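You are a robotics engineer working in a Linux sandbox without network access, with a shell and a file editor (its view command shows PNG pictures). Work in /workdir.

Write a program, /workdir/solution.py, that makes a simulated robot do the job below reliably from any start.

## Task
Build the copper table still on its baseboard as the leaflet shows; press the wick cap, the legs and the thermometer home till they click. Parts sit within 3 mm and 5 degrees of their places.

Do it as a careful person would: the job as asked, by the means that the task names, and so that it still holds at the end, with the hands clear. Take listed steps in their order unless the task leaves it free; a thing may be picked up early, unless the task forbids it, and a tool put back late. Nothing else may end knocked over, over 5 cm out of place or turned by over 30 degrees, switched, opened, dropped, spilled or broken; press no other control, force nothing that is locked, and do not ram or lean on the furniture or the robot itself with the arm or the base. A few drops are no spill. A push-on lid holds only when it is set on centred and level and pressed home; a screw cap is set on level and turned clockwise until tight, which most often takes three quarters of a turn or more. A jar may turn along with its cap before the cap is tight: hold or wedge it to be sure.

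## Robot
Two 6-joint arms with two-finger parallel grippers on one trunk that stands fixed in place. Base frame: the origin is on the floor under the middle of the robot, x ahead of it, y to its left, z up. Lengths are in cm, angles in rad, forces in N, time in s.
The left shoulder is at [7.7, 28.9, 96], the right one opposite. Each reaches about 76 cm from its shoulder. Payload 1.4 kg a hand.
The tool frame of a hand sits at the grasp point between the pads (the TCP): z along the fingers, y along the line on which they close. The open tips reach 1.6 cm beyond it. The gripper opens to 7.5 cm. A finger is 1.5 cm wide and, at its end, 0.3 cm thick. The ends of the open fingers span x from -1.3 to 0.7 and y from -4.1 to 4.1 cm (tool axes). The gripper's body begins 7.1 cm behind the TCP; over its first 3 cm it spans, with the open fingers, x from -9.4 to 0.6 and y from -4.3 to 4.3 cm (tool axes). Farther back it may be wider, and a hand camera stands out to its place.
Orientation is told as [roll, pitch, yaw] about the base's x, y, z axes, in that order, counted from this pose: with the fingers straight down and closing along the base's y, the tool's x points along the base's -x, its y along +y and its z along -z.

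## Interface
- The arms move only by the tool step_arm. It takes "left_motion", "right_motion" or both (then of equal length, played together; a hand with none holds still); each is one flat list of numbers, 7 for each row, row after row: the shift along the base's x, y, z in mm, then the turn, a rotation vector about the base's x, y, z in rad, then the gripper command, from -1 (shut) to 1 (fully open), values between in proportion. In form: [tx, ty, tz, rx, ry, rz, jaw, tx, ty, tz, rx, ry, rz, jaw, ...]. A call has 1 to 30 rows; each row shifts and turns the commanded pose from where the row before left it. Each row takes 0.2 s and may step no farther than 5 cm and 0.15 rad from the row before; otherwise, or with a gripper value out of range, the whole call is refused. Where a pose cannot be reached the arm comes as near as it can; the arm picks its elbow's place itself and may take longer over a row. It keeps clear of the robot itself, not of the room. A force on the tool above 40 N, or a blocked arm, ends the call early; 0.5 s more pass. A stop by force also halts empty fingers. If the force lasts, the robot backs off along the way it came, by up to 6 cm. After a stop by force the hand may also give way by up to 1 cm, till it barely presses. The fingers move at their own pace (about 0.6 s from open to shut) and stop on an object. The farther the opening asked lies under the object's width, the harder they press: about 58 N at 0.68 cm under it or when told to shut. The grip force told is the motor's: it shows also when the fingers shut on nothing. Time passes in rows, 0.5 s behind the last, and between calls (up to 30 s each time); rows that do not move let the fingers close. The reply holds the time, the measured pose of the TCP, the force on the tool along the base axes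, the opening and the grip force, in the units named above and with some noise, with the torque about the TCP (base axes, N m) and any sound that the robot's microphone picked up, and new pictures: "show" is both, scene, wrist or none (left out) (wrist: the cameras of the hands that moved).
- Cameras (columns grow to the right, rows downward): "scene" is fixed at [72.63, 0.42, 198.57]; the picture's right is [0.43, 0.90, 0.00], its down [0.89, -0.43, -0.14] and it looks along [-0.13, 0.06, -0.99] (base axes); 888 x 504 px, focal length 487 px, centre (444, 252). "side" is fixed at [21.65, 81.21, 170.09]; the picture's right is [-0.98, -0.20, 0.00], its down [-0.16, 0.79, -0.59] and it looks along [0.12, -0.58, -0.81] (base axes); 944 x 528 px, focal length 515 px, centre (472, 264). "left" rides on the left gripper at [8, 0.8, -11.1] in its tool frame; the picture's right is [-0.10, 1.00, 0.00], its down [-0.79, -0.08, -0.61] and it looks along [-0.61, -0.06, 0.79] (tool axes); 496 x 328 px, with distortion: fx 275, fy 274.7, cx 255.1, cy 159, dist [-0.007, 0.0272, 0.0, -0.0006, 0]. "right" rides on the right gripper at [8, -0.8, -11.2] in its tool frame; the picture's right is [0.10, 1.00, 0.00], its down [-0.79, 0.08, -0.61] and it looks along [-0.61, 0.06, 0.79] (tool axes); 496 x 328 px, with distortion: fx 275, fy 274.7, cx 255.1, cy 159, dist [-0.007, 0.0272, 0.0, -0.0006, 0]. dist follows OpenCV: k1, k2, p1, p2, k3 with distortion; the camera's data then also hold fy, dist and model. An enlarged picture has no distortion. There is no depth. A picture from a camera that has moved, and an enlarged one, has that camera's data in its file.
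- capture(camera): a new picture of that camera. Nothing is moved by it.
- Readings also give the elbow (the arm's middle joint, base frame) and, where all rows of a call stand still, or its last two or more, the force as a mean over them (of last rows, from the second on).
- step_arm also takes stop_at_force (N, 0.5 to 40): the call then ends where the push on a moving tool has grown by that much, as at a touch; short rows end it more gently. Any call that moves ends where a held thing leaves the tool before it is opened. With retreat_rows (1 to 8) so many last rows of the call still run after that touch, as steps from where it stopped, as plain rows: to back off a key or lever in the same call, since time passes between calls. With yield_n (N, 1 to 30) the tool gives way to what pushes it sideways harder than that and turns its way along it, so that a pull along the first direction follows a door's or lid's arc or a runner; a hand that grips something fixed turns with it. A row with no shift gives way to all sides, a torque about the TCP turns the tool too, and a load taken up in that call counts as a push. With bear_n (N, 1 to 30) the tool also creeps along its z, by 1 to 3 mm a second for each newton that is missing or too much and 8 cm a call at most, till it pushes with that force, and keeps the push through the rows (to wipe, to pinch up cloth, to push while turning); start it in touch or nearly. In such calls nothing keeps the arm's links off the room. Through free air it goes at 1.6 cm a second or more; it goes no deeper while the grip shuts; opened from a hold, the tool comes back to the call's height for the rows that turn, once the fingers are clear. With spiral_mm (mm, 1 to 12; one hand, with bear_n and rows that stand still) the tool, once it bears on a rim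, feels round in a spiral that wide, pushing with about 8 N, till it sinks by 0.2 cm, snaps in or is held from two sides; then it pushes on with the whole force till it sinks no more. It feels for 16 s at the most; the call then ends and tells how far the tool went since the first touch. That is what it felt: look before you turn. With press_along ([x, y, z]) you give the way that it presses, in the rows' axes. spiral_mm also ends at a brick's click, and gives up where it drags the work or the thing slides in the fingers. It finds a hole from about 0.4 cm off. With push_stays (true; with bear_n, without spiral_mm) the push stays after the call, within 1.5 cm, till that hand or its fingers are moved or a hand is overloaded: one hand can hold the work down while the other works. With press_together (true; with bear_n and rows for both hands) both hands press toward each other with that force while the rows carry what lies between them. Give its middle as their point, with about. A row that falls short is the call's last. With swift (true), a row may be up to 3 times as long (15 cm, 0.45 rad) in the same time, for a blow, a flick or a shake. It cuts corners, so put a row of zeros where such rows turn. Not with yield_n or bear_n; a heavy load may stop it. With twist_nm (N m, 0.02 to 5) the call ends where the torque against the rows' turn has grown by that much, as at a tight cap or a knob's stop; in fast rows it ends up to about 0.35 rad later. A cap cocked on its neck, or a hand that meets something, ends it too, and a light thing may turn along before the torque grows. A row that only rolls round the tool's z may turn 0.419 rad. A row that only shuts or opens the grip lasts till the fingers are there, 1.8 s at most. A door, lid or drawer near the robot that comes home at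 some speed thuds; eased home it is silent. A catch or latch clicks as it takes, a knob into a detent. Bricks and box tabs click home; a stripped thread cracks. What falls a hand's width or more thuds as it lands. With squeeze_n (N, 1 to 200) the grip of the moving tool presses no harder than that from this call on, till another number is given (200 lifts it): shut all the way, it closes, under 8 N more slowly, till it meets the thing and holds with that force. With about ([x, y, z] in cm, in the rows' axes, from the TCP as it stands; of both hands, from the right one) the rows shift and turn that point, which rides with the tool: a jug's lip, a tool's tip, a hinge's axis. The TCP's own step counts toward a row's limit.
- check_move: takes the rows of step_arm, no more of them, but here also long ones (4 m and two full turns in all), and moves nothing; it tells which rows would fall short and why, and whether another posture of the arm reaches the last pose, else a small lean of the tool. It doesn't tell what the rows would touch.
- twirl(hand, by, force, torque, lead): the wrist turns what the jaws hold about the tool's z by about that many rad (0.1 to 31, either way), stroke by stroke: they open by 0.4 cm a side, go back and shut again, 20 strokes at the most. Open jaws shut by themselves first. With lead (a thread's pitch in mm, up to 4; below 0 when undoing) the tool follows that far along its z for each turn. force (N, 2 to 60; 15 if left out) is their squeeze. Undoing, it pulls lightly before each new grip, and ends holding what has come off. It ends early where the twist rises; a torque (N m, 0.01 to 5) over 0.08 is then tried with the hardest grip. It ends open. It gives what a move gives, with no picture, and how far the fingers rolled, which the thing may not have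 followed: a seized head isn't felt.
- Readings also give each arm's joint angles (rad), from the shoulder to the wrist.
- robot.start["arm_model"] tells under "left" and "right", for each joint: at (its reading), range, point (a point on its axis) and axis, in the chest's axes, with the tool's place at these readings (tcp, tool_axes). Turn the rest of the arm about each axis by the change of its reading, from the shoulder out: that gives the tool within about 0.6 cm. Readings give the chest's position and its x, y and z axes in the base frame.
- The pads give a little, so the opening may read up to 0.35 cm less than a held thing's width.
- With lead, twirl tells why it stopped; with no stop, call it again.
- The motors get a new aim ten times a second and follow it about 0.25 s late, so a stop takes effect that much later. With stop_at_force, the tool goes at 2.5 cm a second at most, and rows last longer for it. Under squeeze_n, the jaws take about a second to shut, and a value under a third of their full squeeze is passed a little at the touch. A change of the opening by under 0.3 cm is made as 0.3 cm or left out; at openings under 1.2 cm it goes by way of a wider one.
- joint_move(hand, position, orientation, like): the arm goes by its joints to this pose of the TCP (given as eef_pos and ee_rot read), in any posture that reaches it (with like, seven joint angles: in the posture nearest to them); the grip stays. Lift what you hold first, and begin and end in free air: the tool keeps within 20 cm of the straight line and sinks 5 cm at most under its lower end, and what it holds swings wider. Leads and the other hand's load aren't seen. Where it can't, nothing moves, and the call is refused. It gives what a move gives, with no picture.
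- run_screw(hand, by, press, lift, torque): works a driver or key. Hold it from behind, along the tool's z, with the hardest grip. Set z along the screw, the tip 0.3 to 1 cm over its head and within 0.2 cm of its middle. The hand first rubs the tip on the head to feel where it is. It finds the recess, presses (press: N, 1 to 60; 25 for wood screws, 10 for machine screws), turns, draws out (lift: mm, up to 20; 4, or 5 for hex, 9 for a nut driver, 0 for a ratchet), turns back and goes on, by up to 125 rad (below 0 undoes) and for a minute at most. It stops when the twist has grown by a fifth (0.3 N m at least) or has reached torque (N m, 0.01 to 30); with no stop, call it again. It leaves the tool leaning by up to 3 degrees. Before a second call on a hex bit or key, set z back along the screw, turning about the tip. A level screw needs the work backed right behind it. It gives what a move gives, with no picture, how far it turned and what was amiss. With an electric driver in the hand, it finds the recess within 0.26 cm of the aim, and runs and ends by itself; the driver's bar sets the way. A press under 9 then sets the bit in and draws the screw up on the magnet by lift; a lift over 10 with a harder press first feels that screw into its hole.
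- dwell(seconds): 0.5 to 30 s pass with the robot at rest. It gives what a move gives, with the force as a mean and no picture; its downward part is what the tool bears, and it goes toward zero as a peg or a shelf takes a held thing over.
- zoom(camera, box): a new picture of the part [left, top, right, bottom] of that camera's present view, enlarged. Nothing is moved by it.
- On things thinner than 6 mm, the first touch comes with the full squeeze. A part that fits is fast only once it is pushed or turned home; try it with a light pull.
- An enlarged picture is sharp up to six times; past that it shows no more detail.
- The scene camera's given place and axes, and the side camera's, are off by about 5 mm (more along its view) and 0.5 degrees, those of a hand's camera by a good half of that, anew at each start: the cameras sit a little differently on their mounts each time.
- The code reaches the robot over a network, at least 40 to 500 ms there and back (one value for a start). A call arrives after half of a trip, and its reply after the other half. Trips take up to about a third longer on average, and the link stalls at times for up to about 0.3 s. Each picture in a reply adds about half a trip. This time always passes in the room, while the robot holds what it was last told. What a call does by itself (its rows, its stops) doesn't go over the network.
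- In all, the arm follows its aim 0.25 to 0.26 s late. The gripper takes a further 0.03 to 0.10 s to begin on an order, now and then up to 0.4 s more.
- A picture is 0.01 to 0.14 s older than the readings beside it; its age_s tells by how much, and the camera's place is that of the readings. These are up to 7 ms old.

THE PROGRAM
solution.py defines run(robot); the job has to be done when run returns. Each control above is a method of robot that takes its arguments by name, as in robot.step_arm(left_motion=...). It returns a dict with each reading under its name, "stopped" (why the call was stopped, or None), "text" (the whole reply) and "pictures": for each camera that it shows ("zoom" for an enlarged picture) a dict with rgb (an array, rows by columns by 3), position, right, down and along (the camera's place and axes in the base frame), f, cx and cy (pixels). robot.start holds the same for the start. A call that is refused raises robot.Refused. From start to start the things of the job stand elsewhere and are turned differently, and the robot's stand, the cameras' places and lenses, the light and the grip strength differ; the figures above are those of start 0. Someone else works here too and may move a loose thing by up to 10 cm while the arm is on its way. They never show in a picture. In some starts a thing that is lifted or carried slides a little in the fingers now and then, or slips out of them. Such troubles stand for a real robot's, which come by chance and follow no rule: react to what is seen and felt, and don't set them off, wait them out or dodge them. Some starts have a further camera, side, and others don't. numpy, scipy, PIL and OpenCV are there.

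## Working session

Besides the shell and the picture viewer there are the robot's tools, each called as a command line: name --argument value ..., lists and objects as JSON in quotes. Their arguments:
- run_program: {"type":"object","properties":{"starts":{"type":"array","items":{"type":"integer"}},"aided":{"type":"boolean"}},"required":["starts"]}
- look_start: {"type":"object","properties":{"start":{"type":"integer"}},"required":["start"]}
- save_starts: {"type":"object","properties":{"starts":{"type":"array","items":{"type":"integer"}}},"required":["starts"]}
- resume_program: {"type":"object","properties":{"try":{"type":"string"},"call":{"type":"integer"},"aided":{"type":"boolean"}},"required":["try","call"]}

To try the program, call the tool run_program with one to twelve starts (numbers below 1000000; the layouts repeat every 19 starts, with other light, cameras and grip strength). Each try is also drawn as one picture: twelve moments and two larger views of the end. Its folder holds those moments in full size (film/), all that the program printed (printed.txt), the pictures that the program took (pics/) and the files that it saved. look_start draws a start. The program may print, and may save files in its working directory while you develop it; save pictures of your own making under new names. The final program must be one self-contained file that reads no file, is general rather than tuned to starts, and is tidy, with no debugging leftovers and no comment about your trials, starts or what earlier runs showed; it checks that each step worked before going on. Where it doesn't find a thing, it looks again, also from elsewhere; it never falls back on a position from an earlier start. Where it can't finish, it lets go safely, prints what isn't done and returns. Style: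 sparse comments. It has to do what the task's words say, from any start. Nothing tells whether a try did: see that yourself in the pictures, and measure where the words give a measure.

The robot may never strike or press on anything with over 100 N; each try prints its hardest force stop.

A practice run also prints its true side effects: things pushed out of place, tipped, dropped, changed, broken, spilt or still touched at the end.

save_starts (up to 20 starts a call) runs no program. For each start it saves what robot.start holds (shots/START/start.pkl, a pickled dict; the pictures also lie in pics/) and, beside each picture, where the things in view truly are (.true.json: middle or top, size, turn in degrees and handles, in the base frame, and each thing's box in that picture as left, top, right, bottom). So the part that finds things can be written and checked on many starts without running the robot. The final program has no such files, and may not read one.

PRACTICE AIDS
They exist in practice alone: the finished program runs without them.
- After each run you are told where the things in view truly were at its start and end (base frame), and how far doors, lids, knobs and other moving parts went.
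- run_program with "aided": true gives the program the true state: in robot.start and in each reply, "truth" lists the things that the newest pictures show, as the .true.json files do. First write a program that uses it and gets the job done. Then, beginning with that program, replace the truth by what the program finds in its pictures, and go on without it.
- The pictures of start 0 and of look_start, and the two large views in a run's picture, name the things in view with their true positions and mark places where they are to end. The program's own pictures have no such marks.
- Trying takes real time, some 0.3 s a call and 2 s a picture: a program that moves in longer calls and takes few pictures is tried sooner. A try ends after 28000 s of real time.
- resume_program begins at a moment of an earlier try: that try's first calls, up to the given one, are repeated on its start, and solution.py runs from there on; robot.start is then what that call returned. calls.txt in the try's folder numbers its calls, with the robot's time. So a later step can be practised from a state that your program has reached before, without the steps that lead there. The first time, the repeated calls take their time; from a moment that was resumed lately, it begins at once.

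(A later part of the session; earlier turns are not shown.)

```bash
cd /workdir && cat src/a_math.py src/c_parts.py src/f_arm.py
```

```text
import collections
import contextlib
import functools
import itertools

import cv2
import numpy as np
from scipy.sparse.csgraph import dijkstra
from scipy.spatial import ConvexHull, cKDTree
from scipy.spatial.transform import Rotation

cv2.setNumThreads(1)
DEG = np.pi / 180
EX, EY, EZ = np.eye(3)
AXES = np.r_[np.eye(3), -np.eye(3)]
norm = np.linalg.norm


# ---------------------------------------------------------------- rigid motions (cm, rad)

def unit(v):
    v = np.asarray(v, float)
    return v / (norm(v, axis=-1, keepdims=True) + 1e-12)


def rot(v):
    return Rotation.from_rotvec(v).as_matrix()


def rotvec(R):
    return Rotation.from_matrix(R).as_rotvec()


def pose(p=(0, 0, 0), R=np.eye(3)):
    p, R = np.asarray(p, float), np.asarray(R, float)
    T = np.zeros(np.broadcast_shapes(p.shape[:-1], R.shape[:-2]) + (4, 4))
    T[..., :3, :3], T[..., :3, 3], T[..., 3, 3] = R, p, 1
    return T


def spin(angle):
    return pose(R=rot(np.multiply.outer(angle, EZ)))


def inv(T):
    R = np.swapaxes(T[..., :3, :3], -1, -2)
    return pose(-(R @ T[..., :3, 3:])[..., 0], R)


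def apply(T, P):
    return np.asarray(P) @ np.swapaxes(T[..., :3, :3], -1, -2) + (T[:3, 3] if T.ndim == 2 else T[..., None, :3, 3])


def shifted(T, d):
    return pose(T[..., :3, 3] + d, T[..., :3, :3])


def nudged(T, d):
    return pose(T[:3, 3] + d[:3], rot(d[3:]) @ T[:3, :3])


def gap(A, B):
    """The shift and turn that take pose A to pose B."""
    return np.concatenate([B[..., :3, 3] - A[..., :3, 3],
                           rotvec(B[..., :3, :3] @ np.swapaxes(A[..., :3, :3], -1, -2))], -1)


def swing(a, b):
    """The shortest turn from direction a to direction b."""
    c = np.cross(a, b)
    return unit(c) * np.arctan2(norm(c), a @ b)


def wrap(a, period=2 * np.pi):
    return (a + period / 2) % period - period / 2


def heading(v):
    return np.arctan2(v[..., 1], v[..., 0])



# ---------------------------------------------------------------- the kit, as the leaflet draws it

TABLE = 74.0
BOARD_TOP, BURNER_X, PEDESTAL_X, GLASS_X = 1.8, -8.5, 4.5, 11.8
THIRDS = [5.8 * np.array([np.cos(a), np.sin(a)]) for a in np.radians([90, 210, 330])]
PEGS = (-9.25, -5.75, -2.25)


def slab(length, width, low, high, round_off):
    corners, b = [(1, 1), (-1, 1), (-1, -1), (1, -1), (1, 1)], round_off
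    levels = ((b, low), (0, low + b), (0, high - b), (b, high))
    body = Hull([(x * (length - u), y * (width - u), z) for x, y in corners[:4] for u, z in levels])
    return [body] + [Tube([(x * (length - b), y * (width - b), z) for x, y in corners], b) for z in (high - b, low + b)]


def hole(radius, z, at):
    return hoop(radius, radius + 0.01, z - 0.02, z + 0.002, at, skip=(0, 1, 2))


def baseboard():
    t = BOARD_TOP
    socket = [(0.53, t), (0.845, t), (0.845, 3.21), (0.625, 3.21), (0.53, 3.07)]
    return Shape(*slab(15.98, 7.48, 0.2, t, 0.28),
                 hoop(2.8, 2.96, t, 2.42, (BURNER_X, 0)), hoop(2.14, 2.29, t, 2.32, (GLASS_X, 0)),
                 Lathe([(0, t), (3.38, t), (3.38, 8.03), (0, 8.03)], (PEDESTAL_X, 0), skip=(2,)),
                 hoop(2.98, 3.38, 8.03, 8.87, (PEDESTAL_X, 0), notch=0.23),
                 *[Lathe(socket, p + [BURNER_X, 0], skip=(0, 4)) for p in THIRDS], grain=0.35)


def worm():
    u, turns = np.linspace(0, 1, 7)[:-1], 23.62
    ease = u + 0.78 * u * (1 - u)
    a = np.r_[2.27 * (u - 1), np.linspace(0, turns, 53), turns + 2.27 * (1 - u[::-1])]
    r = 2.37 * np.r_[ease, np.ones(53), ease[::-1]]
    z = np.r_[2.29 + 0.39 * u, np.linspace(2.68, 6.87, 53), 7.28 - 0.41 * u[::-1]]
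    funnel = [(0, 7.05), (0.25, 7.05), (0.9, 8.12), (0.94, 8.12), (0.94, 9.7), (0.85, 9.7), (0.52, 9.2), (0.52, 8.2), (0, 8.2)]
    return Shape(Tube(np.r_[[[0, 0, 0]], np.c_[r * np.cos(a), r * np.sin(a), z]], 0.282), Lathe(funnel, skip=(2, 7)))


SHAPES = {
    "baseboard": baseboard(),
    "block": Shape(*slab(11.25, 3, 0, 2.2, 0.15), *[hole(0.57, 2.2, (x, 0)) for x in PEGS]),
    "rest": Shape(box((-4.3, -4.3, 0), (4.3, 4.3, 0.55)), box((-4.3, -4.3, 0.55), (-3.2, 4.3, 1.8)), box((3.2, -4.3, 0.55), (4.3, 4.3, 1.8))),
    "leaflet": Shape(Hull([(x, y + d, z) for x in (-21.1, 21.1) for y, z in ((0, 0.1), (15.15, 26.4)) for d in (0, 0.3)],
                          [(0, 2), (4, 6), (0, 4), (2, 6)]), box((-21, 0.4, 0), (21, 19.3, 0.2), False), grain=0.7),
    "burner": Shape(Lathe([(0, 0), (2.6, 0), (2.6, 2.12), (2.12, 2.76), (1, 2.76), (1, 3.45), (0.91, 3.6), (0, 3.6)])),
    "cap": Shape(Lathe([(0, 1.1), (1.02, 1.1), (1.02, 0), (1.35, 0), (1.35, 1.39), (1.06, 1.6), (0.4, 1.6), (0.4, 2.04),
                        (0.375, 2.04), (0.375, 2.6), (0, 2.6)], skip=(1, 5), lines=[(1.355, 1.39)])),
    "leg": Shape(Lathe([(0, 0), (0.5, 0), (0.5, 9), (0.29, 9), (0.29, 9.6), (0.1, 10), (0, 10)])),
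    "ring": Shape(hoop(4.5, 6.8, 0, 0.3), *[hole(0.405, 0.3, p) for p in THIRDS]),
    "boiler": Shape(Lathe([(0, 0), (3.38, 0), (4.05, 0.5), (4.4, 2.55), (4.75, 2.55), (4.75, 2.95), (4.47, 2.95), (4.53, 4),
                           (4.3, 5), (3.6, 6), (2.5, 6.75), (2.5, 8.8), (2.44, 8.8), (2.44, 6.8), (0, 1)], skip=(3, 10, 12, 13))),
    "sieve": Shape(Lathe([(0, 0), (2.02, 0), (2.29, 0.44), (2.29, 3.42), (2.56, 3.42), (2.56, 3.56), (2.2, 3.56), (2.2, 0.2),
                          (0.2, 0.2), (0.2, 4.26), (0.635, 4.26), (0.635, 5.4), (0.5, 5.6), (0, 5.6)])),
    "glass": Shape(Lathe([(0, 0), (1.9, 0), (1.9, 4.6), (1.72, 4.6), (1.72, 0.32), (0, 0.32)], clear=True,
                         lines=[(1.92, 1.34), (1.92, 2.46), (1.92, 3.58)])),
    "cooler": Shape(Lathe([(0, 0), (2.87, 0), (2.87, 7.56), (2.9, 7.56), (2.9, 7.8), (2.82, 7.8), (2.82, 0.2), (0, 0.2)], skip=(2,)),
                    Tube([(2.8, 0, 0.71), (5.8, 0, 0.69), (6.55, 0, 0.38)], 0.28)),
    "coil": worm(),
    "head": Shape(Lathe([(0, 3), (2.6, 1.2), (2.6, 0), (2.82, 0), (2.82, 1.39), (3.43, 2.3), (3.74, 3.3), (3.59, 4.3), (3.03, 5.3),
                         (2.01, 6.3), (1.18, 7.3), (1.08, 8), (1.08, 9.29), (0.27, 9.29), (0.27, 8), (0, 8)], skip=(1, 14)),
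                  Tube([(0.8, 0, 7.9), (3.73, 0, 9.05), (7.2, 0, 9.2), (10.71, 0, 7.41), (12.64, 0, 4.7), (13, 0, 3.15), (13, 0, 0)], 0.457)),
    "thermometer": Shape(Lathe([(0, 0), (0.1, 0), (0.233, 0.4), (0.233, 3.67), (0.69, 3.67), (0.69, 4.47), (1.8, 4.47), (1.8, 5.5), (0, 5.5)])),
}

# ---------------------------------------------------------------- cameras and arms

# For each joint: the dead band of its friction and the slack of its gears (rad), and its stiffness (N m / rad).
FRICTION = np.array([2.2, 11, 4.2, 2.8, 2.8, 2.8]) * 1e-3
SLACK = np.array([2.4, 0.5, 0.3, 0.2, 0.5, 0.7]) * 1e-3
STIFF = np.array([76, 76, 76, 11, 9.5, 9.5])
OPEN = 7.5


class Mishap(Exception):
    """A step did not go as meant."""


class Link:
    """The robot, its newest readings and the clicks that it has heard."""

    def __init__(self, robot):
        self.robot, self.start, self.readings, self.clicks = robot, robot.start, dict(robot.start), 0

    def call(self, control, **arguments):
        try:
            reply = getattr(self.robot, control)(**arguments)
        except self.robot.Refused as refusal:
            raise Mishap("a call was refused: %s" % refusal)
        self.clicks += any(line.startswith("heard") and ("snap" in line or "click" in line) for line in reply["text"].splitlines())
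        if control == "step_arm":
            self.readings.update(reply)
        return reply


class Camera:
    """A fixed camera; `drift` corrects its given place."""

    def __init__(self, link, name):
        self.link, self.name, self.drift = link, name, np.eye(4)
        self.lens = View(link.start["pictures"][name])

    def placed(self, given=None):
        return self.drift @ self.lens.T

    def zoom(self, lo, hi):
        pic = self.link.call("zoom", camera=self.name, box=[int(x) for x in (*lo, *hi)])["pictures"]["zoom"]
        return View(pic, self.placed(camera_pose(pic)))

    def look(self, point, radius):
        """An enlarged picture of the room round a point."""
        lens, p = self.lens, apply(inv(self.placed()), point)
        depth = max(p[2], 1.0)
        half = lens.size * np.clip(radius * lens.f * norm(p) / depth ** 2 / lens.size[1], 1 / 12, 0.5)
        middle = np.clip(lens.c + lens.f * p[:2] / depth, half, lens.size - half)
        return self.zoom(middle - half, middle + half)

    def whole(self):
        pic = self.link.call("capture", camera=self.name)["pictures"][self.name]
        return View(pic, self.placed(camera_pose(pic)))

    def mosaic(self):
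        """The whole view, pieced together from nine enlarged pictures."""
        whole = self.whole()
        rgb, f, c = cv2.resize(whole.rgb, None, fx=3, fy=3, interpolation=cv2.INTER_CUBIC), 3 * whole.f, 3 * whole.c + 1
        for corner in itertools.product(range(3), repeat=2):
            lo, hi = whole.size * corner // 3, whole.size * np.add(corner, 1) // 3
            tile, patch = self.zoom(lo, hi), rgb[3 * lo[1]:3 * hi[1], 3 * lo[0]:3 * hi[0]]
            M = np.c_[f / tile.f * np.eye(2), c - f / tile.f * tile.c - 3 * lo]
            sharp = cv2.warpAffine(tile.rgb, M, patch.shape[1::-1], flags=cv2.INTER_CUBIC, borderMode=cv2.BORDER_REPLICATE)
            patch[:] = np.clip(sharp * (patch.mean((0, 1)) + 1) / (sharp.mean((0, 1)) + 1), 0, 255)
        return View(dict(rgb=rgb, f=f, cx=c[0] + 0.5, cy=c[1] + 0.5), whole.T)


def sag(q):
    """How far the links bend under their own weight, unseen by the motors."""
    upper, fore, hand = np.moveaxis(np.sin(np.cumsum(q[..., 1:4], -1) - [0, CRANK, CRANK]), -1, 0)
    sideways = 0.3 * np.sin(q[..., 4]) * np.cos(q[..., 1:4].sum(-1) - CRANK)
    return DEG * np.stack([0 * hand, 0.43 * upper + 0.26 * (fore - 1), 0.36 * (fore - 1) + 0.15 * hand, 0.6 * hand, sideways, 0 * hand], -1)


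class Arm(Camera):
    """Works in true poses: `bias`, `mount` and `drift` correct what the motors and the camera's data tell.

    `lead` is how far each joint's command is ahead of its motor, `loose` how far its link is.
    """

    def __init__(self, link, name):
        super().__init__(link, name)
        self.jaw, self.stand, self.load, self.refuge, self.shunned = OPEN, np.eye(4), None, None, []
        self.bias, self.lead, self.loose = np.zeros((3, 6))
        self.mount = self.given_mount = inv(read_pose(link.start, name)) @ self.lens.T

    def motors(self, given=None):
        read = read_pose(self.link.readings, self.name) if given is None else given @ inv(self.given_mount)
        return inverse(self.name, read)[0]

    def true(self, raw):
        return raw + self.bias + sag(raw)

    def raw(self, q):
        return q - self.bias - sag(q - self.bias)

    @property
    def q(self):
        return self.true(self.motors() + self.loose)

    @property
    def T(self):
        return self.drift @ forward(self.name, self.q)

    @property
    def width(self):
        return self.link.readings[self.name + "_grip_width"]

    def placed(self, given=None):
        return self.drift @ forward(self.name, self.true(self.motors(given) + self.loose)) @ self.mount

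    def solve(self, T):
        q, slack = inverse(self.name, inv(self.drift) @ T)
        raw = self.raw(q)
        stretch = np.minimum(slack + 0.02, (raw[..., 2] - CRANK - 0.12) / 4)
        return q, np.minimum(stretch, np.minimum(raw - LOW, HIGH - raw).min(-1))

    def send(self, aims, **options):
        """One row for each set of joint commands; tells whether the robot took them all as given."""
        taken = True
        for i in range(0, len(aims), 30):
            before, part = self.motors(), aims[i:i + 30]
            poses = forward(self.name, np.vstack([before + self.lead, part]))
            rows = np.c_[gap(poses[:-1], poses[1:]) * [10, 10, 10, 1, 1, 1], np.full(len(part), self.jaw / 3.75 - 1)]
            reply = self.link.call("step_arm", **{self.name + "_motion": rows.ravel().tolist()}, **options)
            self.loose = np.clip(self.loose + before - self.motors(), -SLACK, SLACK)
            self.lead = np.zeros(6) if reply["stopped"] else part[-1] - self.motors()
            if reply["stopped"]:
                raise Mishap("the %s arm was stopped: %s" % (self.name, reply["stopped"]))
            taken &= "out of reach" not in reply["text"]
        return taken

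    def steer(self, aim, pace=0.02):
        start = self.motors() + self.lead
        return self.send(np.linspace(start, aim, int(np.abs(aim - start).max() / pace) + 3)[1:])

    def settle(self, before):
        """After a move in free air, a joint that has turned is led by just its dead band."""
        moved = self.motors() - before
        self.lead = np.where(np.abs(moved) > 0.0035, FRICTION * np.sign(moved), np.clip(self.lead, -FRICTION, FRICTION))

    def play(self, path, free=True):
        """One row for each posture; a joint that turns back is first led across its dead band."""
        path, band, before = np.vstack([self.q, path]), FRICTION + SLACK, self.motors()
        sides = [np.clip((self.lead - self.loose) / band, -1, 1)]
        for d in np.diff(path, axis=0):
            sides.append(np.clip(sides[-1] + d / 0.003, -1, 1))
        if (np.abs(self.lead) > 0.035).any():
            self.steer(before + FRICTION * sides[0])
        self.send((self.raw(path) + band * np.array(sides))[1:])
        if free:
            self.settle(before)
            far = np.ptp(path, axis=0) > 0.03
            self.loose, self.lead = np.where(far, -SLACK * sides[-1], self.loose), np.where(far, FRICTION * sides[-1], self.lead)

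    def line(self, T, free=True):
        start = self.T
        d = gap(start, T)
        n = int(max(norm(d[:3]) / 1.0, norm(d[3:]) / 0.06)) + 1
        q, slack = self.solve(np.array([nudged(start, d * (i + 1) / n) for i in range(n)]))
        if slack.min() < -0.03:
            raise Mishap("a pose is out of the %s arm's reach" % self.name)
        self.play(q, free)

    def trim(self, T, point=PAD):
        """A fine move for a point of the tool; a joint that would bring more doubt than gain stays still."""
        weights, before = 1 / np.r_[0.03, 0.03, 0.1, np.full(3, 0.45 * DEG)], self.motors()
        J, miss = (rates(self.name, self.q, point) * weights).T, gap(self.T @ pose(point), T @ pose(point)) * weights
        used = np.array(list(itertools.product((0, 1), repeat=6)))
        d = np.linalg.pinv(J * used[:, None]) @ miss * used
        aims = np.where(used, self.loose + d + (FRICTION + SLACK) * np.sign(d), 0.6 * self.lead)
        doubt = used * norm(J, axis=0) * (0.0003 + 0.15 * np.abs(aims - d - self.lead))
        self.steer(before + aims[np.argmin(((d @ J.T - miss) ** 2 + doubt ** 2).sum(1))], 0.003)
        self.settle(before)

    def reach(self, T, within=0.1, tries=4):
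        """Goes straight to a pose, then takes out what the soft joints leave."""
        for _ in range(tries):
            d = gap(self.T, T)
            off = norm(d * [1, 1, 0.7, 8, 8, 8])
            if off > within:
                self.line(T) if off > 0.6 else self.trim(T)

    def lower(self, depth, step):
        """Goes straight down in short steps; tells whether nothing held the hand up."""
        start = self.T
        for down in np.linspace(0, depth, int(abs(depth) / step) + 2)[1:]:
            self.line(shifted(start, -down * EZ), False)
            if self.T[2, 3] - start[2, 3] + down > 0.6:
                return False
        return True

    def pressing(self, q, force):
        """The commands that push straight down: each joint is led on by as much as its share of the force bends it."""
        bend = rates(self.name, q, PAD)[..., 2] * -force / 100 / STIFF
        return self.raw(q) + bend + np.clip(bend, -FRICTION, FRICTION)

    def bear(self, T, force):
        return self.steer(self.pressing(self.solve(T)[0], force))

    def stroke(self, T, force):
        """Pushes down firmly for a moment and lets off again."""
        q, rise = self.solve(T)[0], np.linspace(3, force, int(force / 2.5))
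        return self.send([self.pressing(q, f) for f in (*rise[1:], force, force, *rise[::-1])])

    def relax(self):
        """Takes off whatever push the hand's readings show."""
        for _ in range(5):
            force, torque = (np.array(self.link.readings[self.name + key]) for key in ("_contact_force", "_torque"))
            if norm(force) < 7:
                break
            self.lead = -rates(self.name, self.q, np.zeros(3)) @ np.r_[force / 100, torque] / STIFF
            self.steer(self.motors() + 0.25 * self.lead)
        self.lead = np.zeros(6)

    def follow(self, postures):
        """Goes through the postures, easing into and out of each."""
        path, u = [self.q], np.linspace(0, 1, 40)
        for q in postures:
            T = forward(self.name, path[-1] + np.outer(u, q - path[-1]))
            d = gap(T[:-1], T[1:])
            rows = np.r_[0, np.cumsum(np.maximum(norm(d[:, :3], axis=1) / 4.0, norm(d[:, 3:], axis=1) / 0.12))]
            pace = np.r_[0.4, np.ones(int(rows[-1])), 0.45, 0.15]
            path += list(path[-1] + np.outer(np.interp(np.cumsum(pace) / pace.sum() * rows[-1], rows, u), q - path[-1]))
        self.play(path[1:])

    def grip(self, width, **options):
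        self.jaw = float(np.clip(width, 0, OPEN))
        self.send(np.tile(self.motors() + self.lead, (4, 1)), **options)
        if self.load is None:
            self.lead = np.clip(self.lead, -FRICTION, FRICTION)
```

```bash
cd /workdir && cat src/g_room.py src/h_plan.py
```

```text
# ---------------------------------------------------------------- things, and the room between them

class Body:
    """A thing whose pose is kept relative to what carries it; `clarity` is how well it showed when last seen."""

    def __init__(self, kind, T=None):
        self.kind, self.shape, self.parent, self.local = kind, SHAPES[kind], None, T
        self.sure, self.clarity, self.clicked, self.width = False, 0, False, 0

    def put(self, T, parent=None):
        self.parent, self.local = parent, T if parent is None else inv(parent.T) @ T

    def bears(self, body):
        return body is self or isinstance(body.parent, Body) and self.bears(body.parent)

    @property
    def T(self):
        return self.local if self.parent is None else self.parent.T @ self.local

    @property
    def centre(self):
        return apply(self.T, self.shape.centre)


def solids(bodies):
    return [(body.shape, body.T) for body in bodies]


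def finger_section(z):
    """How thick a finger is, and where its back edge lies."""
    return (np.interp(z, [-7.1, -4.3, -1.5, -0.8, 1.6], [2.65, 1.84, 0.67, 0.55, 0.3]),
            np.interp(z, [-5.5, -4.3, 1.6], [-9.4, -5.8, -0.7]))


def finger_balls():
    for z in (1.45, 1, 0.5, 0, -0.55, -1.15, -1.8, -2.6, -3.5, -4.6, -6):
        thick, back = finger_section(z)
        for x in np.linspace(back + thick / 2, 0.7 - thick / 2, int((0.7 - back) / max(0.6, 0.8 * thick)) + 2):
            yield from ((x, side * thick / 2, z, thick / 2) for side in (-1, 1))


FINGERS = np.array(list(finger_balls()))
PALM = np.array([(x, y, -8.6, 2) for x in (-7.9, -5.5, -3.2, -0.9) for y in (-2.8, 0, 2.8)]
                + [(-4.4, 0, z, 3.6) for z in (-12, -15, -18)] + [(-8, 0, -13, 2.8)]
                + [(x, 0, -12, 1.5) for x in (0.5, 2.5, 4.5, 6.5)] + [(8.6, y, -11.9, 2.3) for y in (-0.7, 0.7)])
LINKS = np.array([(1 - u, u, 0) for u in np.linspace(0, 1, 7)] + [(0, 0.5, 0.5), (0, 0, 1)])
RADII = np.r_[FINGERS[:, 3], PALM[:, 3], np.full(len(LINKS), 5.3)]
SPREAD = np.outer(np.r_[np.sign(FINGERS[:, 1]), np.zeros(len(PALM))], EY) / 2
GLOBE = unit([p for p in itertools.product(np.linspace(-1, 1, 5), repeat=3) if max(map(abs, p)) == 1])
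TRUNK = cKDTree(Shape(box((-10, -45, 79), (18.2, 45, 88)), box((-10, -12, 88), (6, 12, 150)),
                      *[Lathe([(0, 88), (7, 88), (7, 99), (4, 103), (0, 103)], p[:2]) for p in ROOT.values()], grain=1.5).cloud)


def balls(arm, q, width):
    """The middles of spheres that wrap the fingers, the hand and the forearm."""
    T, joints, _ = chain(arm.name, q)
    hand = np.r_[FINGERS, PALM][:, :3] + np.multiply.outer(width, SPREAD)
    return apply(arm.drift, np.concatenate([apply(T, hand), LINKS @ joints[..., 2:5, :]], -2))


def trunk_gap(arm, q):
    return (TRUNK.query(balls(arm, q, 4)[..., 80:, :], distance_upper_bound=9)[0] - RADII[80:]).min(-1)


@functools.lru_cache
def gripper(width):
    fingers = [Hull([(x, side * (width / 2 + u), z) for z in span for u in (-0.03, finger_section(z)[0] + 0.08)
                     for x in (0.78, finger_section(z)[1] - 0.08)])
               for side in (-1, 1) for span in ((1.5, -1.5), (-1.5, -5.5, -7.1))]
    return Shape(*fingers, box((-9.4, -4.3, -10.1), (0.6, 4.3, -7.1)), grain=2)


def screens(arm, own=False, q=None, width=None):
    """What an arm hides from a camera."""
    T, joints, _ = chain(arm.name, arm.q if q is None else q)
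    out = [(gripper(round(arm.width if width is None else width, 1)), arm.drift @ T)]
    if not own:
        lens = apply(T, [(-4.4, 0, -12), (8, 0, -12), (9, 0, -12)])
        links = Tube(np.r_[joints[1:5], lens[:1]], 4.6)
        out.append((Shape(links, Tube(lens[:2], 0.9), Tube(lens[1:], 2.1), grain=3), arm.drift))
    return out


class Room:
    """Tells how much room an arm has among the given solids and the other arm."""

    def __init__(self, things, other=None, q=None):
        clouds = [apply(T, shape.cloud) for shape, T in things] + [TRUNK.data]
        if other is not None:
            P = balls(other, other.q if q is None else q, other.width)
            wide = RADII[:, None, None] + 3.2
            clouds.append(thinned((P[:, None] + wide * GLOBE).reshape(-1, 3), 1.2))
        self.tree = cKDTree(np.concatenate(clouds), balanced_tree=False, compact_nodes=False)

    def around(self, P, r, most):
        d = self.tree.query(P, distance_upper_bound=np.max(r) + most)[0]
        return np.minimum((np.minimum(d, P[..., 2] - TABLE) - r).min(-1), most)

    def gaps(self, arm, q, width, load=None):
        """The room left round the fingers, round the rest of the arm and round what it carries."""
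        P, cuts = balls(arm, q, width), (0, 80, len(FINGERS), len(RADII) - len(LINKS), len(RADII))
        tips, roots, palm, links = (self.around(P[..., a:b, :], RADII[a:b], 2) for a, b in zip(cuts, cuts[1:]))
        carried = 2 + 0 * tips
        if load is not None:
            shape, local = load
            carried = self.around(apply(arm.drift @ forward(arm.name, q) @ local, shape.points), 0.2, 2)
        return np.stack([np.minimum(tips, roots), np.minimum(palm, links), carried], -1)

    def passes(self, arm, start, end, width, load, least):
        """Whether the straight way between two postures keeps the room asked for, less so near its ends."""
        length = np.abs(end - start) @ [55, 55, 45, 28, 20, 12]
        u = np.linspace(0, 1, int(length / 1.2) + 3)[1:-1, None]
        need = np.minimum(np.minimum(least[0] + 0.1 * u * length, least[1] + 0.1 * (1 - u) * length), least[2])
        q = start + u * (end - start)
        return all((self.gaps(arm, q[k::5], width, load) >= need[k::5]).all() for k in range(min(5, len(q))))

    def route(self, arm, goal, width, load=None):
        """Postures to pass on a clear way to the goal."""
        ends = np.array([arm.q, goal])
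        rng = np.random.default_rng(0)
        raised = [q + lift * np.array([0, -1, bend, -bend / 2, 0, 0]) for q in ends for lift in (0.1, 0.2, 0.35, 0.55) for bend in (0, 1)]
        between = ends[0] + rng.uniform(-0.1, 1.1, (90, 1)) * (goal - ends[0]) + rng.normal([0, -0.25, 0.1, 0, 0, 0], 0.25, (90, 6))
        nodes = np.r_[raised, between]
        nodes = nodes[arm.solve(arm.drift @ forward(arm.name, nodes))[1] > 0.03]
        nodes = np.r_[ends, nodes]
        room = self.gaps(arm, nodes, width, load)
        for wanted in (1.7, 0.9, 0.4):
            least = np.minimum(room - 0.15, wanted)
            cost, known = norm((nodes[:, None] - nodes) * [1.4, 1.4, 1, 0.7, 0.5, 0.4], axis=2) + 0.1, set()
            tight = np.r_[False, False, room[2:].min(1) < wanted]
            cost[tight], cost[:, tight] = np.inf, np.inf
            for _ in range(120):
                far, before = dijkstra(cost, indices=1, return_predecessors=True)
                if np.isinf(far[0]):
                    break
                way = [0]
                while way[-1] != 1:
                    way.append(before[way[-1]])
                for i, j in zip(way, way[1:]):
                    if (i, j) not in known and not self.passes(arm, nodes[i], nodes[j], width, load, (least[i], least[j], wanted)):
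                        cost[i, j] = cost[j, i] = np.inf
                        break
                    known.add((i, j))
                else:
                    return nodes[way[1:]]
        raise Mishap("there is no clear way for the %s arm" % arm.name)

# ---------------------------------------------------------------- the steps, and how each part is held

# on, at: its seat; gates: the heights over the seat at which it enters something; play: how far aside it may be then;
# turns: in how many turned ways it fits (36 for round parts); click: the push (N) to allow for;
# pads: (height on its axis, width there, cost) of the places to grip it
Part = collections.namedtuple("Part", "on at gates play turns click squeeze pads")
KIT = {
    "burner": Part("baseboard", (BURNER_X, 0, BOARD_TOP), [0.62], 0.11, 36, 0, 200, [(2.0, 5.2, 0)]),
    "cap": Part("burner", (0, 0, 2.76), [0.84], 0.06, 36, 14, 200, [(1.4, 2.7, 0)]),
    "leg": Part("baseboard", (BURNER_X, 0, BOARD_TOP), [1.41], 0.06, 36, 20, 200, [(5, 1, 0), (6.5, 1, 0.1), (8, 1, 0.3)]),
    "ring": Part("baseboard", (BURNER_X, 0, BOARD_TOP + 9), [1.0], 0.13, 3, 0, 200, [(0.45, 2.3, 0)]),
    "boiler": Part("ring", (0, 0, -2.2), [2.55], 0.1, 36, 0, 200, [(8.15, 5, 0)]),
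    "sieve": Part("boiler", (0, 0, 5.38), [3.42], 0.12, 36, 0, 200, [(5.1, 1.27, 0)]),
    "glass": Part("baseboard", (GLASS_X, 0, BOARD_TOP), [0.52], 0.11, 36, 0, 25, [(3.4, 3.8, 0)]),
    "cooler": Part("baseboard", (PEDESTAL_X, 0, 8.03), [0.84], 0.06, 1, 0, 200, [(5, 5.74, 0), (6.6, 5.74, 0.1)]),
    "coil": Part("cooler", (0, 0, 0.3), [7.5, 5, 1.6], 0.1, 36, 0, 200, [(9, 1.88, 0), (4.8, 5.3, 2), (0.9, 0.56, 3)]),
    "head": Part("boiler", (0, 0, 7.7), [3.3, 1.1], 0.07, 1, 0, 200, [(8.7, 2.16, 0)]),
    "thermometer": Part("head", (0, 0, 5.62), [3.67], 0.08, 36, 18, 200, [(5, 3.6, 0), (2.6, 0.47, 2)]),
}
Plan = collections.namedtuple("Plan", "cost arm hold width")
TURNS = spin(np.arange(36) * 10 * DEG)
LOOSE = 1.4


@functools.lru_cache
def holds(kind):
    """Tool poses in a part's frame, by hold and by turn about its axis; the widths and costs of the holds."""
    lies, found = kind in ("coil", "thermometer"), []
    leans, depths = (np.arange(-180, 180, 8), (0, 0.55)) if lies else (np.arange(-24, 100, 8), (0,))
    points = [(-0.3, -5.65), (-0.3, 5.65)] if kind == "ring" else [(0, 0)]
    for (z, width, cost), lean, shy, (x, y) in itertools.product(KIT[kind].pads, leans, depths, points):
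        R = tool(0, lean * DEG)
        found.append((pose([x, y, z] - R @ (PAD + shy * EZ), R), width, cost + 1.5 * shy + abs(lean - (80 if lies else 12)) / 80))
    if kind == "thermometer":
        found += [(pose(5 * EZ - 2.45 * R[:, 2], R), 1.03, 2) for R in tool(0, 0, [-90 * DEG, 90 * DEG])]
    poses, widths, costs = map(np.array, zip(*found))
    return TURNS @ poses[:, None], widths, costs


def opening(width):
    return np.minimum(width + LOOSE, OPEN)


def failed(arm, q):
    """How often a step has gone wrong in about this posture."""
    return sum(np.abs(q - bad).max(-1) < 0.3 for bad in arm.shunned)


def effort(arm, room, T, width, wanted=True, push=0):
    """How awkward each tool pose is for an arm: infinite where it is out of reach or has no room."""
    q, slack = arm.solve(T)
    cost = 7 * np.maximum(0.18 - slack, 0) + 0.3 * np.abs(q[..., 4]) + 0.1 * np.abs(q[..., 5])
    cost = np.where((slack > 0.025) & wanted, cost + 1.5 * failed(arm, q), np.inf)
    ok = np.isfinite(cost)
    if push and ok.any():
        aims = arm.pressing(q[ok], push)
        free = (aims > LOW + [0, 0, CRANK + 0.1, 0, 0, 0]).all(1) & (aims < HIGH).all(1) & (trunk_gap(arm, aims) > 0.3)
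        cost[ok] += np.where(free, 2 * np.abs(aims - q[ok]).max(1), np.inf)
        ok = np.isfinite(cost)
    if room is not None and ok.any():
        fingers, rest, _ = room.gaps(arm, q[ok], np.broadcast_to(width, ok.shape)[ok]).T
        crowd = 2.5 * np.maximum(0.65 - fingers, 0) + 0.6 * np.maximum(1.6 - rest, 0)
        cost[ok] += np.where((fingers > 0.08) & (rest > 0.1), crowd, np.inf)
    return cost


def best_turn(cost, turns):
    """For each hold, the least cost among the turns that leave a part looking the same."""
    return np.tile(cost.reshape(*cost.shape[:-1], turns, -1).min(-2), turns)


def way_out(arm, room, T, width, rise):
    """The shift that takes open fingers clear of a part, if there is one and the hand can also rise."""
    back = -T[:3, 2]
    ways = unit([back, 2 * back + EZ, back + EZ, back + 2.5 * EZ, EZ, back - 0.4 * EZ, EZ]) * np.r_[np.full(6, 4.5), rise][:, None]
    q, slack = arm.solve(shifted(T, ways[:, None] * np.linspace(0.2, 1, 5)[:, None]))
    gaps = room.gaps(arm, q, width)
    score = np.minimum(gaps[..., 0], 0.6).mean(1) + 0.3 * gaps[:, -1, :2].min(1) - 0.02 * np.arange(7)
    ok = (slack.min(1) > 0.01) & (gaps[..., :2].min((1, 2)) > 0.05)
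    if slack[-1].min() > 0.01 and gaps[-1, :, 1].min() > 0.05 and ok[:-1].any():
        return ways[np.argmax(np.where(ok, score, -9)[:-1])]


SIGHT = unit([-0.4, 0, 0.92])


def vantages(arm, room, point, ranges, lowest=0):
    """Postures with room to spare from which a hand's camera has the point in clear view, and where that camera is."""
    yaw, lean, far = np.reshape(np.meshgrid(np.arange(24) * 15 * DEG, np.arange(-12, 73, 12) * DEG, ranges), (3, -1))
    R = tool(yaw, lean)
    eye = point - R @ SIGHT * far[:, None]
    T = pose(eye - R @ arm.mount[:3, 3], R)
    q, slack = arm.solve(T)
    ok = (slack > 0.1) & (np.minimum(T[:, 2, 3], eye[:, 2] - 2) > lowest)
    ok[ok] = room.gaps(arm, q[ok], arm.jaw).min(-1) > 1.9
    return q[ok], eye[ok]
```

```bash
cd /workdir && cat src/d_view.py src/h_survey.py
```

```text
# ---------------------------------------------------------------- pictures

def camera_pose(pic):
    u, _, v = np.linalg.svd(np.c_[pic["right"], pic["down"], pic["along"]])
    return pose(pic["position"], u @ v)


class View:
    """An undistorted picture; T is the camera's pose."""

    def __init__(self, pic, T=None):
        self.T = camera_pose(pic) if T is None else T
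        self.rgb, self.f = np.ascontiguousarray(pic["rgb"]), float(pic["f"])
        self.c = np.array([pic["cx"], pic["cy"]]) - 0.5
        self.size = np.array(self.rgb.shape[1::-1])
        if pic.get("dist") is not None:
            K = np.array([[self.f, 0, self.c[0]], [0, self.f, self.c[1]], [0, 0, 1]])
            lens = K * [[1, 1, 1], [1, pic.get("fy", self.f) / self.f, 1], [1, 1, 1]]
            maps = cv2.initUndistortRectifyMap(lens, np.array(pic["dist"], float), None, K, tuple(self.size), cv2.CV_32F)
            self.rgb = cv2.remap(self.rgb, *maps, cv2.INTER_CUBIC, borderMode=cv2.BORDER_REPLICATE)
        self._slopes = None

    @property
    def eye(self):
        return self.T[:3, 3]

    @property
    def slopes(self):
        if self._slopes is None:
            lab = cv2.cvtColor(self.rgb.astype(np.float32) / 255, cv2.COLOR_RGB2Lab)
            light = 45 * np.log(lab[..., 0] + 25)
            img = np.dstack([cv2.GaussianBlur(light, (0, 0), 0.7), 1.5 * cv2.GaussianBlur(lab[..., 1:], (0, 0), 1.1)])
            slopes = [cv2.Sobel(img, cv2.CV_32F, 1 - k, k, scale=0.125) for k in (0, 1)]
            grain = max(0.12, float(np.median(norm(slopes[0][::5, ::5], axis=2))))
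            self._slopes = [s / grain for s in slopes]
        return self._slopes

    def project(self, P):
        Q = apply(inv(self.T), P)
        return self.c + self.f * Q[..., :2] / np.maximum(Q[..., 2:], 0.5)

    def rays(self, uv):
        q = (np.asarray(uv, float) - self.c) / self.f
        return np.concatenate([q, np.ones_like(q[..., :1])], -1) @ self.T[:3, :3].T

    def on_plane(self, uv, z):
        d = self.rays(uv)
        return self.eye + d * ((z - self.eye[2]) / np.minimum(d[..., 2:], -0.02))

    def holds(self, uv, margin=3):
        return ((uv > margin) & (uv < self.size - 1 - margin)).all(-1)

    def outline(self, shape, T, others=(), spacing=5):
        """Visible edge points of a shape, their pixels and their normals in the picture."""
        step = spacing * norm(apply(T, shape.centre) - self.eye) / self.f
        P, D = shape.edges(T, self.eye, step)
        uv = self.project(P)
        keep = self.holds(uv)
        for other, To in others:
            keep[keep] = ~other.hides(To, P[keep], self.eye)
        P, D, uv = P[keep], D[keep], uv[keep]
        return P, uv, unit(self.project(P + 0.01 * D) - uv)[:, ::-1] * [1, -1]

    def edges_near(self, uv, n, reach, most=4):
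        """Offsets along the normals at which the picture has an edge, and how clear each is (0 to 1)."""
        s, t = np.arange(-reach - 1, reach + 2.0), n[:, ::-1] * [1, -1]
        at = uv[:, None, None] + s[:, None, None] * n[:, None, None] + np.array([[-2], [0], [2]]) * t[:, None, None]
        grid = at.reshape(len(uv), -1, 2).astype(np.float32)
        gx, gy = (cv2.remap(g, grid, None, cv2.INTER_LINEAR).reshape(*at.shape[:3], 3).mean(2) for g in self.slopes)
        across = norm(gx * n[:, None, :1] + gy * n[:, None, 1:], axis=2)
        along = norm(gx * t[:, None, :1] + gy * t[:, None, 1:], axis=2)
        a, b, c = across[:, :-2], across[:, 1:-1], across[:, 2:]
        strength = np.where((b > a) & (b >= c), np.maximum(b - 1.5 * along[:, 1:-1] - 0.7, 0), 0)
        offset = s[1:-1] + np.clip(0.5 * (a - c) / np.minimum(a - 2 * b + c, -1e-6), -0.5, 0.5)
        best = np.argsort(-strength, axis=1)[:, :most]
        strength = np.take_along_axis(strength, best, 1)
        return np.take_along_axis(offset, best, 1), strength / (strength + 3)

    def pull(self, P, n, about):
        """Pixels along n that the points move for a shift and for a turn about a point."""
        Q = apply(inv(self.T), P)
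        g = self.f / Q[:, 2:] * np.c_[n, -(n * Q[:, :2]).sum(1) / Q[:, 2]] @ self.T[:3, :3].T
        return np.c_[g, np.cross(P - about, g)]

    def around(self, point, radius):
        """The part of the picture that shows the room round a point."""
        uv, half = self.project(point), 1.3 * radius * self.f / norm(point - self.eye) + 10
        lo = np.clip(uv - half, 0, self.size - 24).astype(int)
        hi = np.clip(uv + half, lo + 24, self.size).astype(int)
        cx, cy = self.c + 0.5 - lo
        return View(dict(rgb=self.rgb[lo[1]:hi[1], lo[0]:hi[0]], f=self.f, cx=cx, cy=cy), self.T)

    def smaller(self, k):
        size = (self.size / k).astype(int)
        rgb = cv2.resize(self.rgb[:int(size[1] * k), :int(size[0] * k)], tuple(size), interpolation=cv2.INTER_AREA)
        cx, cy = (self.c + 0.5) / k
        return View(dict(rgb=rgb, f=self.f / k, cx=cx, cy=cy), self.T)

    def edge_maps(self, pad):
        """For each of 12 directions, how much more of such an edge lies at a pixel than round about."""
        gx, gy = self.slopes
        xx, xy, yy = (cv2.GaussianBlur((a * b).sum(2), (0, 0), 0.8) for a, b in ((gx, gx), (gx, gy), (gy, gy)))
        maps = []
        for a in np.arange(12) * np.pi / 12:
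            across = np.maximum(xx * np.cos(a) ** 2 + xy * np.sin(2 * a) + yy * np.sin(a) ** 2, 0).astype(np.float32)
            m = np.maximum(np.sqrt(across) - 1.3 * np.sqrt(np.abs(xx + yy - across)), 0)
            m = cv2.GaussianBlur(m / (m + 3), (0, 0), 0.8)
            maps.append(np.pad(m - 0.7 * cv2.blur(m, (15, 15)), pad))
        return maps


def slide(maps, pad, uv, n, window):
    """The edge score of an outline at every shift of up to `window` pixels."""
    total = np.zeros((2 * window + 1,) * 2, np.float32)
    bins = np.round(heading(n) / (np.pi / 12)).astype(int) % 12
    for (u, v), b in zip(np.round(uv).astype(int) + pad - window, bins):
        total += maps[b][v:v + 2 * window + 1, u:u + 2 * window + 1]
    return total


def peaks(score, count, apart):
    top = np.flatnonzero(score >= cv2.dilate(score, np.ones((2 * apart + 1,) * 2, np.uint8)))
    top = top[np.argsort(-score.flat[top])[:count]]
    return [(score.flat[i], np.array(np.unravel_index(i, score.shape)[::-1])) for i in top]


def belief(shift, turn, axes=np.eye(3)):
    """An information matrix from the doubts in place (cm) and turn (degrees) along the given axes."""
    axes = np.kron(np.eye(2), axes)
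    return axes @ np.diag(np.r_[np.ones(3) * shift, np.ones(3) * turn * DEG] ** -2.0) @ axes.T


class Fit:
    """Moves a group of shapes, rigidly tied to the pose T, onto the edges in the pictures."""

    def __init__(self, views, group, T, prior, others=(), gates=(10, 5, 3), mean=None):
        mean = T if mean is None else mean
        for reach in gates:
            J, offsets, clear = [np.zeros((0, 6))], [np.zeros((0, 4))], [np.zeros((0, 4))]
            placed = [(shape, T @ L) for shape, L in group]
            for view in views:
                for i, (shape, Ts) in enumerate(placed):
                    P, uv, n = view.outline(shape, Ts, placed[:i] + placed[i + 1:] + list(others))
                    if len(P):
                        o, w = view.edges_near(uv, n, reach + 1)
                        J.append(view.pull(P, n, T[:3, 3])), offsets.append(o), clear.append(w)
            J, offsets, clear = map(np.concatenate, (J, offsets, clear))
            d, away = np.zeros(6), gap(mean, T)
            for sigma in np.geomspace(reach * 0.6, max(0.8, reach * 0.2), 7):
                miss = offsets - (J @ d)[:, None]
                w = clear * np.exp(-0.5 * (miss / sigma) ** 2)
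                w /= 0.15 + w.sum(1, keepdims=True)
                trust = 0.15 / max(sigma, 1) ** 2
                self.info = trust * (J.T * w.sum(1)) @ J
                d += 1.3 * np.linalg.solve(self.info + prior, trust * J.T @ (w * miss).sum(1) - prior @ (away + d))
            T = nudged(T, d)
        near = (clear * np.exp(-0.5 * ((offsets - (J @ d)[:, None]) / 1.0) ** 2)).max(1)
        self.T, self.count, self.total = T, len(near), near.sum()
        self.score = self.total / max(self.count, 20)
        self.strain = gap(mean, T) @ prior @ gap(mean, T)


def hunt(view, maps, group, guesses, window, others=()):
    """Slides each guessed pose over the picture; gives the best as (score, guess, pixel shift)."""
    pad, found = (len(maps[0]) - view.size[1]) // 2, []
    for T in guesses:
        placed = [(shape, T @ L) for shape, L in group]
        lines = [view.outline(*placed[i], placed[:i] + placed[i + 1:] + list(others), 3) for i in range(len(placed))]
        uv, n = (np.concatenate([line[k] for line in lines]) for k in (1, 2))
        if len(uv) > 10:
            score = slide(maps, pad, uv, n, window) / np.sqrt(len(uv))
            found += [(s, T, at - window) for s, at in peaks(score, 3, 2)]
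    return sorted(found, key=lambda c: -c[0])


def seek(views, group, T, prior, others=(), guesses=None):
    """A fit that may start further off than the edges lie apart."""
    doubt, (shape, L) = np.linalg.inv(prior), group[0]
    centre, starts, small = apply(T @ L, shape.centre), [T], []
    for view in views:
        J = view.pull(np.array([centre, centre]), np.eye(2), T[:3, 3])
        spread = 3 * np.sqrt(np.linalg.eigvalsh(J @ doubt @ J.T)[1])
        k = float(np.clip(min(spread / 15, shape.radius * view.f / norm(centre - view.eye) / 35), 1, 4))
        small.append(view.smaller(k))
        window = int(min(spread / k, 150)) + 2
        for _, guess, shift in hunt(small[-1], small[-1].edge_maps(window), group, guesses or [T], window, others)[:3 if guesses else 2]:
            start = nudged(guess, doubt @ J.T @ np.linalg.solve(J @ doubt @ J.T + np.eye(2), shift * k))
            if guess is not T or norm(shift) > 2.5:
                starts.append(start)
    if len(starts) > 1:
        fits = [Fit(small, group, start, prior, others, (6, 4), T) for start in starts]
        starts = [max(fits, key=lambda fit: fit.total - 0.3 * fit.strain).T]
    return Fit(views, group, starts[0], prior, others, (10, 5, 3), T)

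# ---------------------------------------------------------------- finding things on the table

# For each thing, the plainest first: a point in its thickest part, and a radius that it covers there from any side.
CORES = {"leaflet": ((0, 3, 5), 3.5), "baseboard": ((0, 0, 1.8), 5), "block": ((0, 0, 2), 2), "ring": ((0, 0, 0), 3),
         "boiler": ((0, 0, 4), 3), "head": ((0, 0, 3.3), 2.3), "cooler": ((0, 0, 7), 1.2), "sieve": ((0, 0, 1.8), 1.4),
         "burner": ((0, 0, 1.5), 1.4), "cap": ((0, 0, 1), 0.7), "coil": ((0, 0, 4.8), 0.8), "thermometer": ((0, 0, 5), 0.3),
         "leg": ((0, 0, 5), 0.25), "glass": ((0, 0, 2.3), 0), "rest": ((0, 0, 1), 3)}
SPANS = {"ring": 120, "rest": 180, "cooler": 360, "coil": 360}
ROUND = ("burner", "cap", "leg", "boiler", "sieve", "glass", "thermometer")
ON_SIDE = rot(90 * DEG * EY)


def resting(kind, R):
    """The pose on the table with this turn, with the thing's core over the origin."""
    core = R @ CORES[kind][0]
    return pose([-core[0], -core[1], TABLE - (0 if R[2, 2] == 1 else (SHAPES[kind].cloud @ R[2]).min())], R)


def as_laid_out(kind):
    if kind == "coil":
        return [resting(kind, ON_SIDE @ rot(roll * EZ)) for roll in (0, np.pi)]
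    if kind == "thermometer":
        return [resting(kind, rot(tilt * DEG * EY)) for tilt in (90, 99, 72)]
    return [shifted(resting(kind, np.eye(3)), EZ * (1.8 if kind == "ring" else 0))]


@functools.lru_cache
def as_fallen(kind):
    """All the poses in which a part can come to rest."""
    cloud, i = SHAPES[kind].cloud, np.arange(3000)
    z = 1 - (2 * i + 1) / len(i)
    ups = np.r_[[EZ, -EZ], np.c_[np.sqrt(1 - z * z) * np.cos(2.4 * i), np.sqrt(1 - z * z) * np.sin(2.4 * i), z]]
    height = -((cloud[ConvexHull(cloud).vertices] - cloud.mean(0)) @ ups.T).min(0)
    stable, kept = height <= height[cKDTree(ups).query(ups, 25)[1]].min(1), []
    for up in ups[stable][np.argsort(height[stable])]:
        alike = [abs(np.arccos(u[2]) - np.arccos(up[2])) < 0.25 if kind in ROUND + ("ring", "coil") else u @ up > 0.9 for u in kept]
        if not any(alike):
            kept.append(up)
    return [resting(kind, rot(np.pi * EX) if up[2] == -1 else rot(swing(up, EZ))) for up in kept[:5]]


def as_set_down(kind):
    """The poses in which a part may be left on the table, the handiest first."""
    return ([] if kind == "leg" else as_laid_out(kind)[:1]) + as_fallen(kind)[:1 if kind == "leg" else 3]


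def doubt_at_rest(T, shift, turn):
    """The belief in the pose of a thing that stands, or lies and may have rolled."""
    if abs(T[2, 2]) > 0.97:
        return belief([shift, shift, 0.12], [0.6, 0.6, turn])
    side = unit(np.cross(EZ, T[:3, 2]))
    doubt = belief([shift, shift, 0.15], [0.6, 4, turn], np.c_[np.cross(side, EZ), side, EZ])
    roll = np.r_[0, 0, 0, T[:3, 2]] * 6 * turn * DEG
    return np.linalg.inv(np.linalg.inv(doubt) + np.outer(roll, roll))


def merit(fit):
    return fit.total - 0.25 * fit.count


def refine(view, group, T, shift, turn, others):
    """The fit of a thing at rest near the pose T."""
    shape = group[0][0]
    F = pose(apply(T, shape.centre))
    L = inv(F) @ T
    fit = seek([view.around(F[:3, 3], shape.radius + 2 + 3 * shift)], [(s, L @ M) for s, M in group], F, doubt_at_rest(T, shift, turn), others)
    fit.T = fit.T @ L
    return fit


def best_spin(views, kind, T, others, span):
    """The fit of a nearly round thing, turned about its own axis by up to half the span either way."""
    shape, prior = SHAPES[kind], belief(0.1, [0.4, 0.4, 4], T[:3, :3])
    views = [view.around(apply(T, shape.centre), shape.radius + 3) for view in views]
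    return max((Fit(views, [(shape, np.eye(4))], T @ spin(a * DEG), prior, others, (6, 3)) for a in np.arange(-span / 2, span / 2, 8)), key=merit)


def respun(views, part, others):
    """The pose of a nearly round part, turned about its axis if that fits the pictures clearly better."""
    now, best = (best_spin(views, part.kind, part.T, others, span) for span in (16, 360))
    return part.T @ spin(heading((inv(part.T) @ best.T)[:, 0])) if merit(best) > merit(now) + 4 else part.T


def within(corners, P, margin):
    sides = ConvexHull(corners[:, :2]).equations
    return (P[..., :2] @ sides[:, :2].T + sides[:, 2]).max(-1) < margin


class Survey:
    """Searches a picture for things that stand out from the table's own colour."""

    def __init__(self, view):
        self.view = view
        self.pixel = norm(view.on_plane(view.c, TABLE) - view.eye) / view.f
        self.flat = view.smaller(max(1, 0.15 / self.pixel))
        tint = np.diff(np.log(cv2.GaussianBlur(self.flat.rgb, (0, 0), 1) + 8.0), axis=2)
        uv = self.flat.project(np.reshape(np.mgrid[28:66, -50:51, TABLE:TABLE + 1], (3, -1)).T)
        samples = tint[tuple(uv[self.flat.holds(uv)].astype(int).T[::-1])]
        for _ in range(3):
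            colour = np.median(samples, 0)
            samples = samples[norm(samples - colour, axis=1) <= np.percentile(norm(samples - colour, axis=1), 75)]
        bare = cv2.morphologyEx(np.uint8(norm(tint - colour, axis=2) < 0.11), cv2.MORPH_OPEN, np.ones((5, 5)))
        _, labels, stats, _ = cv2.connectedComponentsWithStats(bare)
        self.bare = labels == 1 + np.argmax(stats[1:, cv2.CC_STAT_AREA])
        corners = cv2.convexHull(np.argwhere(self.bare)[:, ::-1].astype(np.int32))
        self.inside = cv2.fillConvexPoly(np.zeros_like(bare), corners, 1) > 0
        self.corners = self.flat.on_plane(corners[:, 0], TABLE)

    def covered(self, things):
        mask = np.zeros(self.bare.shape, np.uint8)
        for shape, T in things:
            for solid in shape.solids:
                for piece in solid.pieces():
                    if apply(inv(self.flat.T) @ T, piece)[:, 2].min() > 1:
                        cv2.fillConvexPoly(mask, cv2.convexHull(self.flat.project(apply(T, piece)).astype(np.int32)), 1)
        return cv2.dilate(mask, np.ones((5, 5))) > 0

    def spots(self, kind, known, height, apart):
        """Places where a thing's core may be."""
        radius = CORES[kind][1]
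        depth = cv2.distanceTransform(np.uint8(~known & ~(self.bare & (radius > 0))), cv2.DIST_L2, 5)
        near = cv2.dilate(np.uint8(self.inside), np.ones((21, 21))) > 0
        uv = np.argwhere(near & (depth > 0))[::3, ::-1]
        P = self.flat.on_plane(uv, height)
        ok = depth[uv[:, 1], uv[:, 0]] * norm(P - self.flat.eye, axis=1) / self.flat.f >= radius
        P = P[ok & within(self.corners, P, 1.5) & (norm(P[:, :2] - [6, 0], axis=1) < 105)] * [1, 1, 0]
        spots = []
        while len(P):
            close = np.abs(P - P[0]).max(1) <= 2 * apart
            close &= np.abs(P - P[close].min(0)).max(1) <= 2 * apart
            spots.append((P[close].min(0) + P[close].max(0)) / 2)
            P = P[~close] if close.any() else P[1:]
        return spots

    def find(self, kind, rests, others, extras=()):
        """The best fits of a thing anywhere on the table."""
        shape, known, found = SHAPES[kind], self.covered(others), []
        group, pixel = [(shape, np.eye(4)), *extras], np.clip(shape.radius / 30, 0.15, 0.7)
        view, reach = self.view.smaller(max(1, pixel / self.pixel)), max(4, shape.radius / 2)
        window = int(reach / pixel) + 4
        free = np.pad(cv2.resize(np.float32(~known), tuple(view.size), interpolation=cv2.INTER_AREA), window)
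        maps = [m * free for m in view.edge_maps(window)]
        for rest in rests:
            core, count = apply(rest, CORES[kind][0]), int(np.clip(2 * shape.radius / pixel, 24, 60))
            if abs(rest[2, 2]) > 0.99 and kind in ROUND + ("ring",):
                count = 1
            for spot in self.spots(kind, known, core[2], reach):
                guesses = pose(spot) @ spin(np.arange(count) * 2 * np.pi / count) @ rest
                for score, T, shift in hunt(view, maps, group, guesses, window)[:12]:
                    at = view.on_plane(view.project(spot + core) + shift, core[2])
                    found.append((score, shifted(T, at - spot - core)))
        fits, tried = [], []
        for _, T in sorted(found, key=lambda c: -c[0]):
            if len(fits) < 6 and all(norm(gap(T, U) * [1, 1, 1, 3, 3, 3]) > 1.2 for U in tried) and self.stands_out(kind, T, known):
                tried.append(T)
                fits.append(refine(self.view, group, T, 2.5 * pixel, 5, others))
        fits = sorted(fits, key=merit)[-3 if kind == "coil" else -1:]
        if kind in SPANS:
            fits = [refine(self.view, group, best_spin([self.view], kind, fit.T, others, SPANS[kind]).T, 0.2, 2, others) for fit in fits]
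        return fits

    def stands_out(self, kind, T, known):
        """Whether a thing at this pose is on the table, and covers something that is not yet accounted for."""
        P = apply(T, SHAPES[kind].points)
        foot, uv = P[P[:, 2] < P[:, 2].min() + 1], self.flat.project(P)
        u, v = uv[self.flat.holds(uv)].astype(int).T
        odd = np.sum(self.inside[v, u] & ~self.bare[v, u] & ~known[v, u]) / len(P)
        plain = len(u) == len(P) and kind in ("glass", "cooler") and np.mean(known[v, u]) < 0.6
        return plain and np.mean(within(self.corners, foot, 0.5)) > 0.9 or odd > 0.17
```

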